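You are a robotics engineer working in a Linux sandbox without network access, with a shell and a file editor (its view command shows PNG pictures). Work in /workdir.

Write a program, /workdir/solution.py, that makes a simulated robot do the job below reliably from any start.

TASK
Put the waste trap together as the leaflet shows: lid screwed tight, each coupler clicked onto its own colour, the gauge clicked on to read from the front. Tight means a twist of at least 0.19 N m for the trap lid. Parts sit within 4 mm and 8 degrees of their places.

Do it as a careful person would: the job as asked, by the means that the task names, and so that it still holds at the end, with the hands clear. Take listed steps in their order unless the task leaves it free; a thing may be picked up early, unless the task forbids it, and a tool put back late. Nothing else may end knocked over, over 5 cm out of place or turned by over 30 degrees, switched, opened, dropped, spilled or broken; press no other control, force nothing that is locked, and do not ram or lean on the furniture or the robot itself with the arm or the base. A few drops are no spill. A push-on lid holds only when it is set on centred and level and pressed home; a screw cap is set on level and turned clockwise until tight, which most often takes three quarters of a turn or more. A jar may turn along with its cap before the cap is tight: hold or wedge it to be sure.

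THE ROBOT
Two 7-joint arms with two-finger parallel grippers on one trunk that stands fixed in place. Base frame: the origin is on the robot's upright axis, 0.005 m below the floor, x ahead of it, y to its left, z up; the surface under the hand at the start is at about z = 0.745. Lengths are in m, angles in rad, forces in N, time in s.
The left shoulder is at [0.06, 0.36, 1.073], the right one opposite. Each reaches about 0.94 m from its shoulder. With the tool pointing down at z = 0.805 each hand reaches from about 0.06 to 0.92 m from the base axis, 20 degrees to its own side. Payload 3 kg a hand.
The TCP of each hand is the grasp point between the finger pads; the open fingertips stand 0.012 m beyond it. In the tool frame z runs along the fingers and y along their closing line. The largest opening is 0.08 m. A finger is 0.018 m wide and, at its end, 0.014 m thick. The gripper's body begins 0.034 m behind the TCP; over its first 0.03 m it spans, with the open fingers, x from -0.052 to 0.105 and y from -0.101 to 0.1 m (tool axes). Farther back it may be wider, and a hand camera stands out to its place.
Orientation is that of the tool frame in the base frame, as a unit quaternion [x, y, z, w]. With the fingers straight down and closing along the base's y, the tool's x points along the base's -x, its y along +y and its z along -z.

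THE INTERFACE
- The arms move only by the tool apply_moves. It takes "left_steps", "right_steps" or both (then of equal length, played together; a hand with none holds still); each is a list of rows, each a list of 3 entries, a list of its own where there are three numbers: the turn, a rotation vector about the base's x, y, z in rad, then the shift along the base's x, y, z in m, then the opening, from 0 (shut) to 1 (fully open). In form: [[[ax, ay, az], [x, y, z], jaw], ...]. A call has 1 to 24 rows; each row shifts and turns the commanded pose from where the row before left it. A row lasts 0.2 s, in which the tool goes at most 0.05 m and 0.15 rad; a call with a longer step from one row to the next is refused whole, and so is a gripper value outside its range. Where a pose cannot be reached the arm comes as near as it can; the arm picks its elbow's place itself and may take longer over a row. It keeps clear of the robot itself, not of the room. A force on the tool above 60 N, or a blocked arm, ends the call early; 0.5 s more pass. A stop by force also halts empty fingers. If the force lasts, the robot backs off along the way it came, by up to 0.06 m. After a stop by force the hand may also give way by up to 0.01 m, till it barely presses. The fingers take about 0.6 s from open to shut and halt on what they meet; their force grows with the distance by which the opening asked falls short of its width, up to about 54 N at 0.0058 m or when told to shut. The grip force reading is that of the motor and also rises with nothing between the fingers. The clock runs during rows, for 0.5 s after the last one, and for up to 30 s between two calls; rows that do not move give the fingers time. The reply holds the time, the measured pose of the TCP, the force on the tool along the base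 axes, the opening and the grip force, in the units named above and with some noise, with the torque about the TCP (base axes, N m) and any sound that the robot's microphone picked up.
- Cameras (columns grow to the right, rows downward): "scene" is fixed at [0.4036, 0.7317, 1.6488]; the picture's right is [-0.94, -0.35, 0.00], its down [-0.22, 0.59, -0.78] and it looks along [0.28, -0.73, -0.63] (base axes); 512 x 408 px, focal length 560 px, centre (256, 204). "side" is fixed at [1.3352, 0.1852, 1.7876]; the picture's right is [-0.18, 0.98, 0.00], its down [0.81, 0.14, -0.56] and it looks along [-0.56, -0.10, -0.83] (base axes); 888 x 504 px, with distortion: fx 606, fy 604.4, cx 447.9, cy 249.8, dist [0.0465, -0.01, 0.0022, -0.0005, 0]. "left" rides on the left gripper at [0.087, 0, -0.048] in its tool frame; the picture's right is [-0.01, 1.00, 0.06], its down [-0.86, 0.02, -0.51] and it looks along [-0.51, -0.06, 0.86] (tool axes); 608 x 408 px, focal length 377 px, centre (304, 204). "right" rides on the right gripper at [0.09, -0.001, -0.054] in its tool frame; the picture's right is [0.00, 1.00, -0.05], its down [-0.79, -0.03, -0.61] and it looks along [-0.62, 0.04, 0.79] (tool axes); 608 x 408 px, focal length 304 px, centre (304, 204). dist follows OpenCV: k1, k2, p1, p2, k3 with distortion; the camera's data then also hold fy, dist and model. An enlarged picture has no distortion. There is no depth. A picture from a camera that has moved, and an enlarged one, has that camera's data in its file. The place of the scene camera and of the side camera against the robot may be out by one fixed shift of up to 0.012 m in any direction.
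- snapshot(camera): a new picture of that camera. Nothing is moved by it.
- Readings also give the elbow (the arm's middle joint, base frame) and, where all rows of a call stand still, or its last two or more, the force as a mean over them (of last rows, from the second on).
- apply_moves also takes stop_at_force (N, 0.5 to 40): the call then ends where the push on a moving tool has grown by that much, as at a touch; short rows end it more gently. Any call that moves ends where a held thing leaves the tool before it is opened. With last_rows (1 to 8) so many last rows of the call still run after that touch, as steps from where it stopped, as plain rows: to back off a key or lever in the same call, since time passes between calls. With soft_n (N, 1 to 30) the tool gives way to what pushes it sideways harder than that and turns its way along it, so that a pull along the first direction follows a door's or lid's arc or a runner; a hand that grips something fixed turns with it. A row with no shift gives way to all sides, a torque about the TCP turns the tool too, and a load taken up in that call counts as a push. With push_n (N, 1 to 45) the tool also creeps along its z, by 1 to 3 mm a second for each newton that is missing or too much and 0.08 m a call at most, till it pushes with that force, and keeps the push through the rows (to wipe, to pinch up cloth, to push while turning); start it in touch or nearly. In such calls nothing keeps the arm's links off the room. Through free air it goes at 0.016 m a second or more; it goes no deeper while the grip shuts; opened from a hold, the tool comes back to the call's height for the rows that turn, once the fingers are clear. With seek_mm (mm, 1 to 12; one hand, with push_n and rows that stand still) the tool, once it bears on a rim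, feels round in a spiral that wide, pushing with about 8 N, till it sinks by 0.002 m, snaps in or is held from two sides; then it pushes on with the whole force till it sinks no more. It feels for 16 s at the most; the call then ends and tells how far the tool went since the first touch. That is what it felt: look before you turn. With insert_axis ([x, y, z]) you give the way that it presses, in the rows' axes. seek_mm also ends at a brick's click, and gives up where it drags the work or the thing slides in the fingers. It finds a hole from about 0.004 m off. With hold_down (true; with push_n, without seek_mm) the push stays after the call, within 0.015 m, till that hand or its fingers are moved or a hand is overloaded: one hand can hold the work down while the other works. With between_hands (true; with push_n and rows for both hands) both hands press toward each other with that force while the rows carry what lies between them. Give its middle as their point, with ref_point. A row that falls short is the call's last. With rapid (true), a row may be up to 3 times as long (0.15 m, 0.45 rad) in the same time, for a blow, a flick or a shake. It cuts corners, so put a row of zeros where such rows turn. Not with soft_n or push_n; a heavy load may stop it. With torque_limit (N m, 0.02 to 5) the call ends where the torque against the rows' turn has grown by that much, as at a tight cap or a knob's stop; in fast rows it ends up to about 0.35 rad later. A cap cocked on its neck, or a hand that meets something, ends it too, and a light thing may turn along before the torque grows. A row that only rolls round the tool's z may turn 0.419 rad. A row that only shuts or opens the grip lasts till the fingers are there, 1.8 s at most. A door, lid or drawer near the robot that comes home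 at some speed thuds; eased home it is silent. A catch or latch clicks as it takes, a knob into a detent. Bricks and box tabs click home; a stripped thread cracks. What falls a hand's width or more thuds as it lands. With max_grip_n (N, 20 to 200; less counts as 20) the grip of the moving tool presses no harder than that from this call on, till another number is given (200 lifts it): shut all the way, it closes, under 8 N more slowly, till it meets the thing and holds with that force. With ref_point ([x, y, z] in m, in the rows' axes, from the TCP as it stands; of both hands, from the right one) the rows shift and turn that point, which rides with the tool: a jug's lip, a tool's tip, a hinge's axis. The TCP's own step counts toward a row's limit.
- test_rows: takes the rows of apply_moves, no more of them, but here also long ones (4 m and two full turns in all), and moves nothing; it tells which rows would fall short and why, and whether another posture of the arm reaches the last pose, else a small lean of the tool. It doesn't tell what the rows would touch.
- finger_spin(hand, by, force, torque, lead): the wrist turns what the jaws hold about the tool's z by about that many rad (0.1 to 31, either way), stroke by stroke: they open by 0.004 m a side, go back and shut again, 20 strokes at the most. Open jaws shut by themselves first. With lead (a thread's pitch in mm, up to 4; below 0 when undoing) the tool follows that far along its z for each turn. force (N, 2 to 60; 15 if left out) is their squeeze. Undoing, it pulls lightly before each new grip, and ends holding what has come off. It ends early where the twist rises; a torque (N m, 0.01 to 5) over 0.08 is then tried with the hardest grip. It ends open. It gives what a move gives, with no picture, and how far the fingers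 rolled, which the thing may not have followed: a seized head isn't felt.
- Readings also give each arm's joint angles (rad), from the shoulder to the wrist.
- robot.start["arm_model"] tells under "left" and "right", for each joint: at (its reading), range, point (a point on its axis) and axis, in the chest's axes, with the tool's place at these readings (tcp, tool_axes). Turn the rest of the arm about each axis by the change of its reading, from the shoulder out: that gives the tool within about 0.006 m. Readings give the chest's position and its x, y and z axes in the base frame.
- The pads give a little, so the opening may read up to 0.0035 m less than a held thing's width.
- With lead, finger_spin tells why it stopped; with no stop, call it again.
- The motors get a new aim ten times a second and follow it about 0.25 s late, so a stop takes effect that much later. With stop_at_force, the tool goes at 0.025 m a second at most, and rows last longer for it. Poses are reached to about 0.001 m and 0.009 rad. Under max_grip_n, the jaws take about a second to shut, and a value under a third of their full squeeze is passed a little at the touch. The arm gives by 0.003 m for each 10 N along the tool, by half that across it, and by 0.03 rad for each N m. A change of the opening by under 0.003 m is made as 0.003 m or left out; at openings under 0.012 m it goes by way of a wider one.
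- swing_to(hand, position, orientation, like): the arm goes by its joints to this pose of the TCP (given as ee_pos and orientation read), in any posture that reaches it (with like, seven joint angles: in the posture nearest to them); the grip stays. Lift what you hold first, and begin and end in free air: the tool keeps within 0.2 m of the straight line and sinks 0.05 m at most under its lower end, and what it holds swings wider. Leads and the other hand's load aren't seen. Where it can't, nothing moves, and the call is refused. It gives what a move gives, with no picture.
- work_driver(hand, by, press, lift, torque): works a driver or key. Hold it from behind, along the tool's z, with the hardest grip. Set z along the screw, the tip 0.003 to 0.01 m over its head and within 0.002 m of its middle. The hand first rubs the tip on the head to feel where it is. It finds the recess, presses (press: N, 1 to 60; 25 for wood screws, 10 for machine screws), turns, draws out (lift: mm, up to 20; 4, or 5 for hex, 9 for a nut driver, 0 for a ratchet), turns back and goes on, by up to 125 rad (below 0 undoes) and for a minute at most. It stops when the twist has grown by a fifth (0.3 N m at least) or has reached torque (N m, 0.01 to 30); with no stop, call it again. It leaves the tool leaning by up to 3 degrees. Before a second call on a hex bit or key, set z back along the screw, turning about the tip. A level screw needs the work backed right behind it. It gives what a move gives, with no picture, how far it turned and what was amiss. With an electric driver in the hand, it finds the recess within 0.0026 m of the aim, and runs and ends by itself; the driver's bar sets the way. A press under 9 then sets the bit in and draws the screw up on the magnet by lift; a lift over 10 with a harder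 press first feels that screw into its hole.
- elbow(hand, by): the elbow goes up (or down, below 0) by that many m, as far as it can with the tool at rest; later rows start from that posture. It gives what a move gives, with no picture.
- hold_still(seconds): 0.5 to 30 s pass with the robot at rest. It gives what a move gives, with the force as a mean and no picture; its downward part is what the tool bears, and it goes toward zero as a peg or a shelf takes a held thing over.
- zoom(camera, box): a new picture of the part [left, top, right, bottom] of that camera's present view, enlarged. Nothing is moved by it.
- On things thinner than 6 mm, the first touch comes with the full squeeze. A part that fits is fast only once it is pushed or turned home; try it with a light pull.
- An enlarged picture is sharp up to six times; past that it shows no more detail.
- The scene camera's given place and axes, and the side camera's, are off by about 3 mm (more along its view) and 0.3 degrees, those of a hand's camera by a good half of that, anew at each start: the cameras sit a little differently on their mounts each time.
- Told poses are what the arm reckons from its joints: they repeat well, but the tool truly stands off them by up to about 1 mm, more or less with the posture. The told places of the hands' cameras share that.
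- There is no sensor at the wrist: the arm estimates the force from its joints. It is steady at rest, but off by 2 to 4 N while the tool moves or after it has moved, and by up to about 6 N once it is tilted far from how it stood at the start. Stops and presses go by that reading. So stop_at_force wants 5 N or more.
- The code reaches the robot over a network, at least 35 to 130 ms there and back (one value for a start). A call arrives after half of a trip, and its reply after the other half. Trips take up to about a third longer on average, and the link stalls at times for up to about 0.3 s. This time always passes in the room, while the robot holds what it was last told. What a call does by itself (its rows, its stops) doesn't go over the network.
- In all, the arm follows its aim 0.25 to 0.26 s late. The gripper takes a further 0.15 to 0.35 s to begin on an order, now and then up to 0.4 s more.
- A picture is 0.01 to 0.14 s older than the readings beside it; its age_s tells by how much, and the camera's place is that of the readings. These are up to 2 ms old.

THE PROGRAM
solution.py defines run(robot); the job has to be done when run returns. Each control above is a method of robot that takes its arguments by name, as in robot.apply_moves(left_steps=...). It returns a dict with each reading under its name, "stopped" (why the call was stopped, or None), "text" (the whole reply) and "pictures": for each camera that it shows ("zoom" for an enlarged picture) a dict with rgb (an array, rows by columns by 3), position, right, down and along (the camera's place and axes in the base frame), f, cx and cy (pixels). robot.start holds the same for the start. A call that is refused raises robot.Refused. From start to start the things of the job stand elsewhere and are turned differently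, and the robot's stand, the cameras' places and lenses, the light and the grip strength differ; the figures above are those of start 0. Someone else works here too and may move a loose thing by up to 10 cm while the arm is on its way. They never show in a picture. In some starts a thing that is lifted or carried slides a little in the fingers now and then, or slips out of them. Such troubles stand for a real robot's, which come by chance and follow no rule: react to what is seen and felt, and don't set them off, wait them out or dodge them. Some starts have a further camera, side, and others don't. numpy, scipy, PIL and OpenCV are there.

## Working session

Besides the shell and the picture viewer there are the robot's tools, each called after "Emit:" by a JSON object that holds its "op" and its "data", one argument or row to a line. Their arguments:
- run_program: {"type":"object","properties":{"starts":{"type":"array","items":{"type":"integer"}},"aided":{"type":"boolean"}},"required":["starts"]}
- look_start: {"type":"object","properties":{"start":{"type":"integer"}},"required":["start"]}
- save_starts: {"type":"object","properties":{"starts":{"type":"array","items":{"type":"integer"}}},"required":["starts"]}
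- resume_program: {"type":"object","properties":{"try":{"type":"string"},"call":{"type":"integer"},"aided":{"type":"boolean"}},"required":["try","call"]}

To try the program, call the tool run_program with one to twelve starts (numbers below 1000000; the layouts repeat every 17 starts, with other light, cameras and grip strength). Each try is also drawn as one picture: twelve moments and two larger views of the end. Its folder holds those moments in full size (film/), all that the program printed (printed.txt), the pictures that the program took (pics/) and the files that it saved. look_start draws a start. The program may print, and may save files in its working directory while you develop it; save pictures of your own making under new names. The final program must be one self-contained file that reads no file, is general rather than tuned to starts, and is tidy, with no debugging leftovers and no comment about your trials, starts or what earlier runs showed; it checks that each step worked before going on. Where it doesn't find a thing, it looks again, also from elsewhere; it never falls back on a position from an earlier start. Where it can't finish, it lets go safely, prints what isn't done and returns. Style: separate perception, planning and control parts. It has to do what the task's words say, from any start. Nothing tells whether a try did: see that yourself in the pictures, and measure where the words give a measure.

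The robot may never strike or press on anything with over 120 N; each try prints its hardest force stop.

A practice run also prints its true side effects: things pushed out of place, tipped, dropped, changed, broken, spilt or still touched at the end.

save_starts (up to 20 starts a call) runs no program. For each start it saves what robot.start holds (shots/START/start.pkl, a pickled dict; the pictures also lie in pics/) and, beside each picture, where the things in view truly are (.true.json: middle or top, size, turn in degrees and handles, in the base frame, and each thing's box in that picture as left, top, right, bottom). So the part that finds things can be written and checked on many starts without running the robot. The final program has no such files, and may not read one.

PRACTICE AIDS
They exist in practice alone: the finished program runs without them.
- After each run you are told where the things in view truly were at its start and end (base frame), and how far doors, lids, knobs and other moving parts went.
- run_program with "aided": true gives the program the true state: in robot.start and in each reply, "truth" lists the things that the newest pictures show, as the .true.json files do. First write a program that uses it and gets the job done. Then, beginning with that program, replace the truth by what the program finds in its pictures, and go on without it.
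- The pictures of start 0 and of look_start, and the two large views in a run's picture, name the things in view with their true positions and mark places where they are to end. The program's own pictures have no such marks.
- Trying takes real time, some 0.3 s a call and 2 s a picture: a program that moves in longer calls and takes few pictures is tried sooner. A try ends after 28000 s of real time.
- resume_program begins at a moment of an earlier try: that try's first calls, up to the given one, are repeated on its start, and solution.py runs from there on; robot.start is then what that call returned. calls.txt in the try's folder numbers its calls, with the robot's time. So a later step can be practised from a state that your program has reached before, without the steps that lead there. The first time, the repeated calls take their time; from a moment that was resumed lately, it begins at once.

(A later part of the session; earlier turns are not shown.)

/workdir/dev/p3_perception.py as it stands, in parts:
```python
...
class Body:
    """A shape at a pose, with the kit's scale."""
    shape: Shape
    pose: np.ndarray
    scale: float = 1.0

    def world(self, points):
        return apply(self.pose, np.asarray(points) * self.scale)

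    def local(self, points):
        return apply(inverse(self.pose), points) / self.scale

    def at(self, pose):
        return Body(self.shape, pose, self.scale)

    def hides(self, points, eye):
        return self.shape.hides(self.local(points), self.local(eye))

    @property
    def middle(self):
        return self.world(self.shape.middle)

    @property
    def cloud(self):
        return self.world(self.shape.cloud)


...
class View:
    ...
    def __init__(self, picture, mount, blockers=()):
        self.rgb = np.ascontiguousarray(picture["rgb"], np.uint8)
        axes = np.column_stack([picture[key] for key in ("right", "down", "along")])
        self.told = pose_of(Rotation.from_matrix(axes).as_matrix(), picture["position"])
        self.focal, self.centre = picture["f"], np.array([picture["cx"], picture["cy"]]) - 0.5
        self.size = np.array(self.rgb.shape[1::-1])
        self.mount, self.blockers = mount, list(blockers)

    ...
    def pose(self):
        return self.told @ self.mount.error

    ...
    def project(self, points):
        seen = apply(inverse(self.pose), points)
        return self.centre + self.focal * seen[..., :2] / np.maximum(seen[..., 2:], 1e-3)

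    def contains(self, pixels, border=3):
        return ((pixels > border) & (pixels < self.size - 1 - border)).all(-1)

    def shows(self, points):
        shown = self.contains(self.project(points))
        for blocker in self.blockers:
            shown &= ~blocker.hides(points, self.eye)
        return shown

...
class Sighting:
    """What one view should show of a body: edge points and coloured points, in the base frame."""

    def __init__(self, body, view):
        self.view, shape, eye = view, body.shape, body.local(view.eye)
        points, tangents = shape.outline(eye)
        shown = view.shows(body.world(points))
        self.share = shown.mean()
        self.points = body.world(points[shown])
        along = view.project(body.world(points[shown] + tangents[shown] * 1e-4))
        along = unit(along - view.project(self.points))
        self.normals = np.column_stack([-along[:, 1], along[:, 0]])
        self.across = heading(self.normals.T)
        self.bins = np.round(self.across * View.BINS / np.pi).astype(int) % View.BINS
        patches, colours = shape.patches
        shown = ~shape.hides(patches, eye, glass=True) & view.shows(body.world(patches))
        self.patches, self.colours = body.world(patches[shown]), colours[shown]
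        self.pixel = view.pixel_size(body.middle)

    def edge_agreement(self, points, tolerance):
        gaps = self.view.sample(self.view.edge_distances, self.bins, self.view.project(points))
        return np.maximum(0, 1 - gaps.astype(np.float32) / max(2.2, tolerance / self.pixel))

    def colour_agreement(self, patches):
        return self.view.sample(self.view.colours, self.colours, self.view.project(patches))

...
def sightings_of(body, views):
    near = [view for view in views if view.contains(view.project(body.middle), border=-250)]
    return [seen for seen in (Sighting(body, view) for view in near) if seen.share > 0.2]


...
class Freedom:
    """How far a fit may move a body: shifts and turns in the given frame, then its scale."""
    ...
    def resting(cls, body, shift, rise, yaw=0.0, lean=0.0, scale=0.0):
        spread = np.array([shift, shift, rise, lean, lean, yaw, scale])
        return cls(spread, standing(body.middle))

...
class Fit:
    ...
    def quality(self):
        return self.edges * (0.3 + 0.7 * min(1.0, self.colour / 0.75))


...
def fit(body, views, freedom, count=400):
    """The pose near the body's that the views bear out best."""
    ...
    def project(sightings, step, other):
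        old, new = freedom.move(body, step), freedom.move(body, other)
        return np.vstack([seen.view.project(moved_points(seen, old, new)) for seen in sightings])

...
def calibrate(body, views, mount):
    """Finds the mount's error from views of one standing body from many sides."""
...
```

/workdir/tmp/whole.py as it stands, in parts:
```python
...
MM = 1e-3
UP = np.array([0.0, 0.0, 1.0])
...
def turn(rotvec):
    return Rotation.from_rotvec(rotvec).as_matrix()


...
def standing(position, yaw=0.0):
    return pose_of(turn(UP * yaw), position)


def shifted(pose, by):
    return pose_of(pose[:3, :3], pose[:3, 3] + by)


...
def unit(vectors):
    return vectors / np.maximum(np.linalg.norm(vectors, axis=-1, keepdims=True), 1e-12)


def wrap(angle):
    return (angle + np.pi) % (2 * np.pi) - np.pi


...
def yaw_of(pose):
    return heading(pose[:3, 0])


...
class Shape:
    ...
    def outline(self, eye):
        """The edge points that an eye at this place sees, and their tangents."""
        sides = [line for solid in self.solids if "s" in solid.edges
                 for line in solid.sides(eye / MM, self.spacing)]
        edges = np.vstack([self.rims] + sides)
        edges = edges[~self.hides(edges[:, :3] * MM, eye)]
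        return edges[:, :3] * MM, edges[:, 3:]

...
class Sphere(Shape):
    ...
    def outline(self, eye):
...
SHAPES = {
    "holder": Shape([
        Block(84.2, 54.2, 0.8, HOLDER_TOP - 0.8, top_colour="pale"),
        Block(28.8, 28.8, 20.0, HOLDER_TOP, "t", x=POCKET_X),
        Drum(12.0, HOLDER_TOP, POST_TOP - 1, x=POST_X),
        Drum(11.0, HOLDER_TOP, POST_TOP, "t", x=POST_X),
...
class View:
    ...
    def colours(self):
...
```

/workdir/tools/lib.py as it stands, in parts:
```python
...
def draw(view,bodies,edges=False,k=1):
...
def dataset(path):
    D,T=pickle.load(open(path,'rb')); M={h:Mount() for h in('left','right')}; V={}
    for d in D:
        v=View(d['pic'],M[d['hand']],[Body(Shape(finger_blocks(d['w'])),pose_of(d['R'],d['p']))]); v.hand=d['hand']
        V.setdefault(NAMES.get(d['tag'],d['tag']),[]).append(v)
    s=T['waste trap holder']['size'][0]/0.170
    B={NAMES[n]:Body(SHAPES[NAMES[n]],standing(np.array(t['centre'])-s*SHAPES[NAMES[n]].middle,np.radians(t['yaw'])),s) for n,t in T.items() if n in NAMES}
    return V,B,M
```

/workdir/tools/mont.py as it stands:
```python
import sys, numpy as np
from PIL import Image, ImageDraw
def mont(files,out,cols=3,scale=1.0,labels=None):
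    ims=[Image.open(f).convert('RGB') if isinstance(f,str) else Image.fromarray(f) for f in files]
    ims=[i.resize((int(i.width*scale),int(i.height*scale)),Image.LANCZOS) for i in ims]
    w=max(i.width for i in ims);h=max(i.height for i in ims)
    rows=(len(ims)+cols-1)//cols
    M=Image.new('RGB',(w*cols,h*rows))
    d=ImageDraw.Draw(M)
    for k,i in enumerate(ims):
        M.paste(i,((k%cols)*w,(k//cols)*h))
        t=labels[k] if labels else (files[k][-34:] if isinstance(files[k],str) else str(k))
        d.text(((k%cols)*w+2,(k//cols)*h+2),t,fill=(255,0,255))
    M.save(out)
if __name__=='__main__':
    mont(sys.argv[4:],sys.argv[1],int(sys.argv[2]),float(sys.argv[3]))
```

```bash
cd /workdir; python3 - <<'E'
s=open('dev/p3_perception.py').read()
s=s.replace('''    def __init__(self, body, view):
        self.view, shape, eye = view, body.shape, body.local(view.eye)
        points, tangents = shape.outline(eye)
        shown = view.shows(body.world(points))
        self.share = shown.mean()
''','''    def __init__(self, body, view, choose=None):
        self.view, shape, eye = view, body.shape, body.local(view.eye)
        choose = choose or view.shows
        points, tangents = shape.outline(eye)
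        shown = choose(body.world(points))
        self.share = shown.mean()
''').replace('''        shown = ~shape.hides(patches, eye, glass=True) & view.shows(body.world(patches))''','''        shown = ~shape.hides(patches, eye, glass=True) & choose(body.world(patches))''')
open('dev/p3_perception.py','w').write(s)
E
cat > dev/p4_survey.py <<'E'

WORK_AREA = ((0.45, 1.0), (-0.75, 0.8))
TILE = 0.1


def thinned(points):
    return np.arange(len(points)) % max(1, len(points) // 50) == 0


def scan(attitudes, view, taken, keep=4):
    """The places where a view looks most like a body, which rests in one of the given attitudes."""
    pitch = np.clip(0.12 * attitudes[0].shape.radius, 2 * MM, 6 * MM)
    steps = np.arange(-TILE / 2, TILE / 2, pitch)
    grid = np.array([(x, y, 0) for x in steps for y in steps])
    found = []
    for x, y in itertools.product(*(np.arange(low, high, TILE) for low, high in WORK_AREA)):
        for attitude in attitudes:
            body = attitude.at(shifted(attitude.pose, [x, y, 0] - attitude.middle * [1, 1, 0]))
            if not view.contains(view.project(body.middle), border=-40):
                break
            seen, shifts = Sighting(body, view, thinned), grid
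            for other in taken:
                shifts = shifts[~other.covers(body.middle + shifts)]
            colour = seen.colour_agreement(seen.patches + shifts[:, None]).sum(1)
            colour = (colour + 1) / (len(seen.patches) + 1)
            shifts, colour = shifts[colour > 0.4], colour[colour > 0.4]
            edges = seen.edge_agreement(seen.points + shifts[:, None], 1.5 * pitch).mean(1)
            scores = edges * (0.3 + 0.7 * colour)
            found += [(scores[i], body.at(shifted(body.pose, shifts[i])))
                      for i in np.argsort(-scores)[:12]]
    best = []
    for _, body in sorted(found, key=lambda entry: -entry[0])[:400]:
        if all(np.linalg.norm(body.cloud[0] - other.cloud[0]) > 4 * pitch for other in best):
            best.append(body)
    return best[:keep]


def find(attitudes, views, taken=(), slack=4 * MM, growth=0.0):
    """Looks for a body all over the views, and weighs each likely place in every view."""
    def freedom(body, shift):
        return Freedom.resting(body, shift, 0.0, yaw=0.12 * (len(attitudes) > 1), scale=growth)

    singles = [fit(body, [view], freedom(body, 4 * MM), 160)
               for view in views for body in scan(attitudes, view, taken)]
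    best = Fit(attitudes[0])
    for single in sorted(singles, key=lambda each: -each.quality)[:6]:
        showing = [seen.view for seen in sightings_of(single.body, views) if seen.share > 0.7]
        fits = [fit(single.body, [view], freedom(single.body, slack), 160) for view in showing]
        if fits:
            edges = sum(each.edges for each in fits) / (len(fits) + 0.1)
            agreed = Fit(single.body, edges, np.mean([each.colour for each in fits]))
            best = max(best, agreed, key=lambda each: each.quality)
    return best

E
python3 - <<'E'
s=open('/workdir/dev/p3_perception.py').read()
s=s.replace('''    @property
    def middle(self):
        return self.world(self.shape.middle)
''','''    def covers(self, points):
        """Which points have the body over or under them."""
        return self.shape.hides(self.local(points - UP), self.local(points + UP), glass=True)

    @property
    def middle(self):
        return self.world(self.shape.middle)
''')
open('/workdir/dev/p3_perception.py','w').write(s)
s=open('/workdir/tools/lib.py').read()
s=s.replace("    s=T['waste trap holder']","    C=sorted([k for k in T if isinstance(k,tuple)],key=lambda k:k[1])\n    if C: T['white'],T['red']=T[C[0]],T[C[-1]]\n    s=T['waste trap holder']")
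open('/workdir/tools/lib.py','w').write(s)
E
cat > tmp/t2.py <<'E'
import sys; sys.path.insert(0,'tools')
from lib import *
ims=[]
for p in sys.argv[1:]:
    V,B,M=dataset(p); out=p[9:-9]; taken=[]
    for n in ('filter','lid','ball','jar','gauge','basket','holder','red coupler','white coupler'):
        t=time.time(); sh=SHAPES[n]; first=n in('filter','lid')
        z,s=(0.745,1.0) if first else (B[n].pose[2,3],B[n].scale)
        att=[Body(sh,standing([0,0,z],a),s) for a in np.linspace(0,2*np.pi,sh.headings,False)]
        f=find(att,V['over'],taken,*((10*MM,0.05) if first else ()))
        taken.append(f.body)
        e=np.linalg.norm((f.body.middle-B[n].middle)[:2])*1000
        out+=' | %s %.0f q%.2f'%(n[:3],e,f.quality)+(' y%.0f'%np.degrees(wrap(yaw_of(f.body.pose)-yaw_of(B[n].pose))) if sh.headings>1 else '')+(' t%.1f'%(time.time()-t) if p==sys.argv[1] else '')
    print(out,flush=True)
E
export OMP_NUM_THREADS=1 OPENBLAS_NUM_THREADS=1; python3 tmp/t2.py runs/018_start{0,1,2,3,4,5}/data.pkl & python3 tmp/t2.py runs/018_start{6,7,8,11,12,13}/data.pkl; wait
```

```text
start6 | fil 3 q0.88 t1.5 | lid 3 q0.82 y-3 t6.9 | bal 2 q0.94 t1.1 | jar 4 q0.74 y-1 t8.9 | gau 1 q0.85 t3.6 | bas 4 q0.74 t1.7 | hol 2 q0.66 y0 t15.4 | red 2 q0.68 t2.6 | whi 2 q0.77 t5.5
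start0 | fil 3 q0.87 t1.7 | lid 1 q0.82 y-2 t8.6 | bal 2 q0.74 t1.4 | jar 908 q0.00 y102 t10.3 | gau 1 q0.80 t4.1 | bas 2 q0.76 t2.2 | hol 2 q0.65 y0 t18.0 | red 3 q0.71 t3.3 | whi 4 q0.76 t6.5
start7 | fil 1 q0.85 | lid 7 q0.78 y-2 | bal 3 q0.95 | jar 3 q0.75 y90 | gau 1 q0.82 | bas 3 q0.60 | hol 2 q0.73 y0 | red 1 q0.55 | whi 4 q0.66
start1 | fil 12 q0.90 | lid 13 q0.82 y2 | bal 1 q0.68 | jar 1 q0.67 y89 | gau 2 q0.75 | bas 2 q0.75 | hol 1 q0.68 y-1 | red 0 q0.70 | whi 1 q0.73
start8 | fil 2 q0.88 | lid 6 q0.82 y3 | bal 3 q0.65 | jar 4 q0.73 y91 | gau 5 q0.85 | bas 2 q0.62 | hol 1 q0.72 y0 | red 3 q0.68 | whi 5 q0.78
start2 | fil 1 q0.86 | lid 6 q0.86 y-3 | bal 4 q0.91 | jar 3 q0.68 y-0 | gau 3 q0.85 | bas 5 q0.67 | hol 3 q0.75 y1 | red 4 q0.68 | whi 3 q0.74
start11 | fil 1 q0.91 | lid 4 q0.84 y9 | bal 0 q0.60 | jar 1 q0.49 y178 | gau 1 q0.83 | bas 1 q0.72 | hol 4 q0.69 y-0 | red 1 q0.67 | whi 4 q0.71
start3 | fil 13 q0.88 | lid 7 q0.85 y-1 | bal 3 q0.75 | jar 4 q0.75 y-90 | gau 4 q0.86 | bas 1 q0.66 | hol 2 q0.71 y0 | red 3 q0.66 | whi 3 q0.75
start12 | fil 4 q0.92 | lid 3 q0.80 y-3 | bal 5 q0.76 | jar 4 q0.58 y-1 | gau 2 q0.85 | bas 6 q0.67 | hol 3 q0.67 y0 | red 3 q0.68 | whi 4 q0.74
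start4 | fil 1 q0.69 | lid 4 q0.80 y-2 | bal 2 q0.86 | jar 5 q0.70 y89 | gau 4 q0.85 | bas 4 q0.77 | hol 1 q0.71 y0 | red 1 q0.62 | whi 3 q0.65
start13 | fil 4 q0.90 | lid 5 q0.83 y-7 | bal 3 q0.75 | jar 3 q0.54 y180 | gau 2 q0.82 | bas 4 q0.66 | hol 1 q0.71 y1 | red 9 q0.68 | whi 8 q0.80
start5 | fil 6 q0.90 | lid 14 q0.84 y0 | bal 1 q0.93 | jar 1 q0.65 y-90 | gau 5 q0.86 | bas 2 q0.71 | hol 5 q0.69 y0 | red 4 q0.70 | whi 4 q0.75
```

```bash
cd /workdir; cat > tmp/t1.py <<'E'
import sys; sys.path.insert(0,'tools')
from lib import *
ims=[]
for s in (0,11,13):
    V,B,M=dataset(f'runs/018_start{s}/data.pkl')
    for v in V['over']:
        u=v.project(B['jar'].middle)
        if not v.contains(u): continue
        x,y=np.clip(u.astype(int)-55,0,v.size-110)
        g=draw(v,[B['jar']],k=3)[3*y:3*y+330,3*x:3*x+330]
        m=v.rgb.copy(); m[v.colours[0]]=(0,0,255)
        ims.append(np.vstack([g,cv2.resize(m[y:y+110,x:x+110],None,fx=3,fy=3)])); 
        f=fit(B['jar'],[v],Freedom.resting(B['jar'],4*MM,0,0.1)); print(s,f.edges,f.colour)
mont(ims,'tmp/a.png',9,0.5)
E
python3 tmp/t1.py
```

```text
0 0.0 0.0
11 0.7380952380952381 0.6206896551724138
11 0.7239263803680982 0.42857142857142855
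13 0.583941605839416 0.7857142857142857
13 0.6017699115044248 0.8214285714285714
```

View /workdir/tmp/a.png

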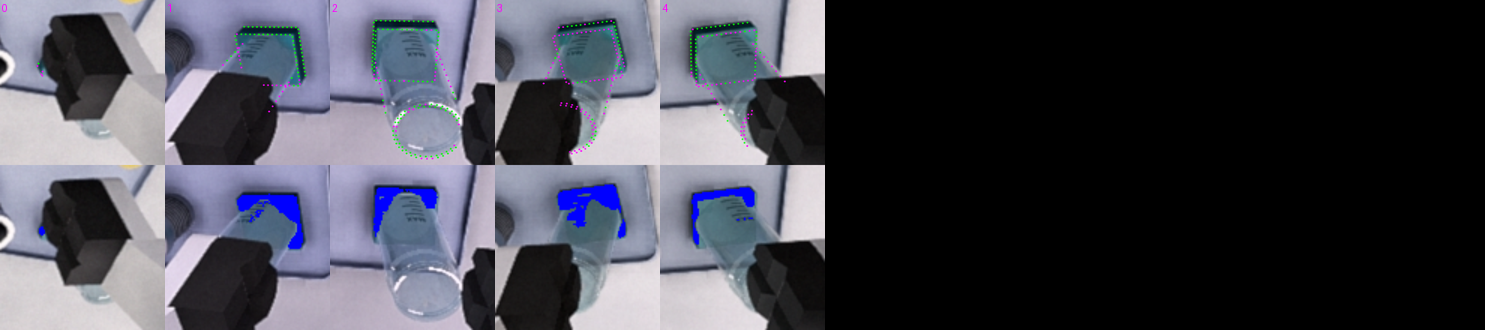

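```bash
cd /workdir; cat > dev/p4_survey.py <<'E'

WORK_AREA = ((0.45, 1.0), (-0.75, 0.8))
TILE = 0.1


def thinned(points):
    return np.arange(len(points)) % max(1, len(points) // 40) == 0


def scan(attitudes, view, taken, keep=4):
    """The places where a view looks most like a body that rests in one of the given attitudes."""
    pitch = np.clip(0.12 * attitudes[0].shape.radius, 2 * MM, 6 * MM)
    steps = np.arange(-TILE / 2, TILE / 2, pitch)
    grid = np.array([(x, y, 0) for x in steps for y in steps])
    found = []
    for x, y in itertools.product(*(np.arange(low, high, TILE) for low, high in WORK_AREA)):
        centre, free = np.array([x, y, attitudes[0].middle[2]]), grid
        if not view.contains(view.project(centre), border=-40):
            continue
        for other in taken:
            free = free[~other.covers(centre + free)]
        for attitude in attitudes:
            body = attitude.at(shifted(attitude.pose, centre - attitude.middle))
            seen = Sighting(body, view, thinned)
            colour = seen.colour_agreement(seen.patches + free[:, None]).sum(1)
            colour = (colour + 1) / (len(seen.patches) + 1)
            if colour.max(initial=0) < 0.2:
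                break
            shifts, colour = free[colour > 0.35], colour[colour > 0.35]
            edges = seen.edge_agreement(seen.points + shifts[:, None], 1.5 * pitch).mean(1)
            scores = edges * (0.3 + 0.7 * colour)
            found += [(scores[i], body, shifts[i]) for i in np.argsort(-scores)[:12]]
    best = []
    for _, body, shift in sorted(found, key=lambda entry: -entry[0]):
        body = body.at(shifted(body.pose, shift))
        if all(np.abs(body.cloud - other.cloud).max() > 4 * pitch for other in best):
            best.append(body)
        if len(best) == keep:
            break
    return best


def find(attitudes, views, taken=(), slack=4 * MM, growth=0.0):
    """Looks for a body all over the views, and weighs each likely place in every view."""
    def freedom(body, shift):
        return Freedom.resting(body, shift, 0.0, yaw=0.12 * (len(attitudes) > 1), scale=growth)

    singles = [fit(body, [view], freedom(body, 4 * MM), 160)
               for view in views for body in scan(attitudes, view, taken)]
    best = Fit(attitudes[0])
    for single in sorted(singles, key=lambda each: -each.quality)[:6]:
        showing = [seen.view for seen in sightings_of(single.body, views) if seen.share > 0.6]
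        fits = [fit(single.body, [view], freedom(single.body, slack), 160) for view in showing]
        if fits:
            edges = sum(each.edges for each in fits) / (len(fits) + 0.1)
            agreed = Fit(single.body, edges, np.mean([each.colour for each in fits]))
            best = max(best, agreed, key=lambda each: each.quality)
    return best


NEEDLE_AT_REST = np.radians(210)


def read_dial(gauge, view):
    """The gauge turned about its axis so that its needle lies as the view shows it."""
    angles = np.radians(np.arange(360))
    spokes = np.linspace(3, 12, 14)[:, None] * np.exp(1j * angles)
    points = gauge.world(np.stack([spokes.real, spokes.imag, np.full(spokes.shape, 31.2)], -1) * MM)
    grey = cv2.cvtColor(view.rgb, cv2.COLOR_RGB2GRAY)
    face = cv2.remap(grey, view.project(points).astype(np.float32), None, cv2.INTER_LINEAR)
    ink = 1 - np.percentile(face, 75, axis=0) / np.median(face)
    if ink.max() < 0.2 or not view.shows(points.reshape(-1, 3)).all():
        return None
    near = np.abs(wrap(angles - angles[ink.argmax()])) < 0.3
    needle = np.angle((np.maximum(ink - ink.max() / 3, 0) * near) @ np.exp(1j * angles))
    return gauge.at(gauge.pose @ standing(np.zeros(3), needle - NEEDLE_AT_REST))


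def is_bare(spot, radius, views):
    """Whether a view shows nothing but an even surface around this spot."""
    ring = spot + radius * turn(np.linspace(0, 2 * np.pi, 24)[:, None] * UP)[:, 0]
    for view in views:
        if view.shows(ring).all():
            patch = np.zeros(view.rgb.shape[:2], np.uint8)
            cv2.fillConvexPoly(patch, view.project(ring).astype(np.int32), 1)
            columns, rows = view.edges[0].T
            if patch[rows, columns].sum() < 0.003 * patch.sum():
                return True
    return False


E
sed -i 's#min(1.0, self.colour / 0.75)#min(1.0, self.colour / 0.6)#' dev/p3_perception.py
cat > tmp/t1.py <<'E'
import sys; sys.path.insert(0,'tools')
from lib import *
ims=[]
for p in ('runs/014_start9/data.pkl','runs/014_start10/data.pkl'):
    V,B,M=dataset(p); vs=V['gauge']; g=calibrate(B['gauge'],vs,vs[0].mount).body
    out=[]
    for v in vs:
        b=fit(g,[v],Freedom.resting(g,MM,0)).body; r=read_dial(b,v)
        el=np.degrees(np.arcsin(unit(v.eye-b.middle)[2]))
        out.append('%.0f:'%el+('none' if r is None else '%.1f'%np.degrees(wrap(yaw_of(r.pose)-yaw_of(B['gauge'].pose)))))
        a=np.linspace(-22,22,200); X,Y=np.meshgrid(a,-a)
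        ims.append(cv2.remap(v.rgb,v.project(b.world(np.stack([X,Y,X*0+31.2],-1)*MM)).astype(np.float32),None,cv2.INTER_LINEAR))
    print(out)
mont(ims,'tmp/a.png',7,0.9)
E
python3 tmp/t1.py
```

```text
['53:0.6', '53:-0.0', '31:2.0']
['52:0.2', '52:-0.2', '30:1.2']
```

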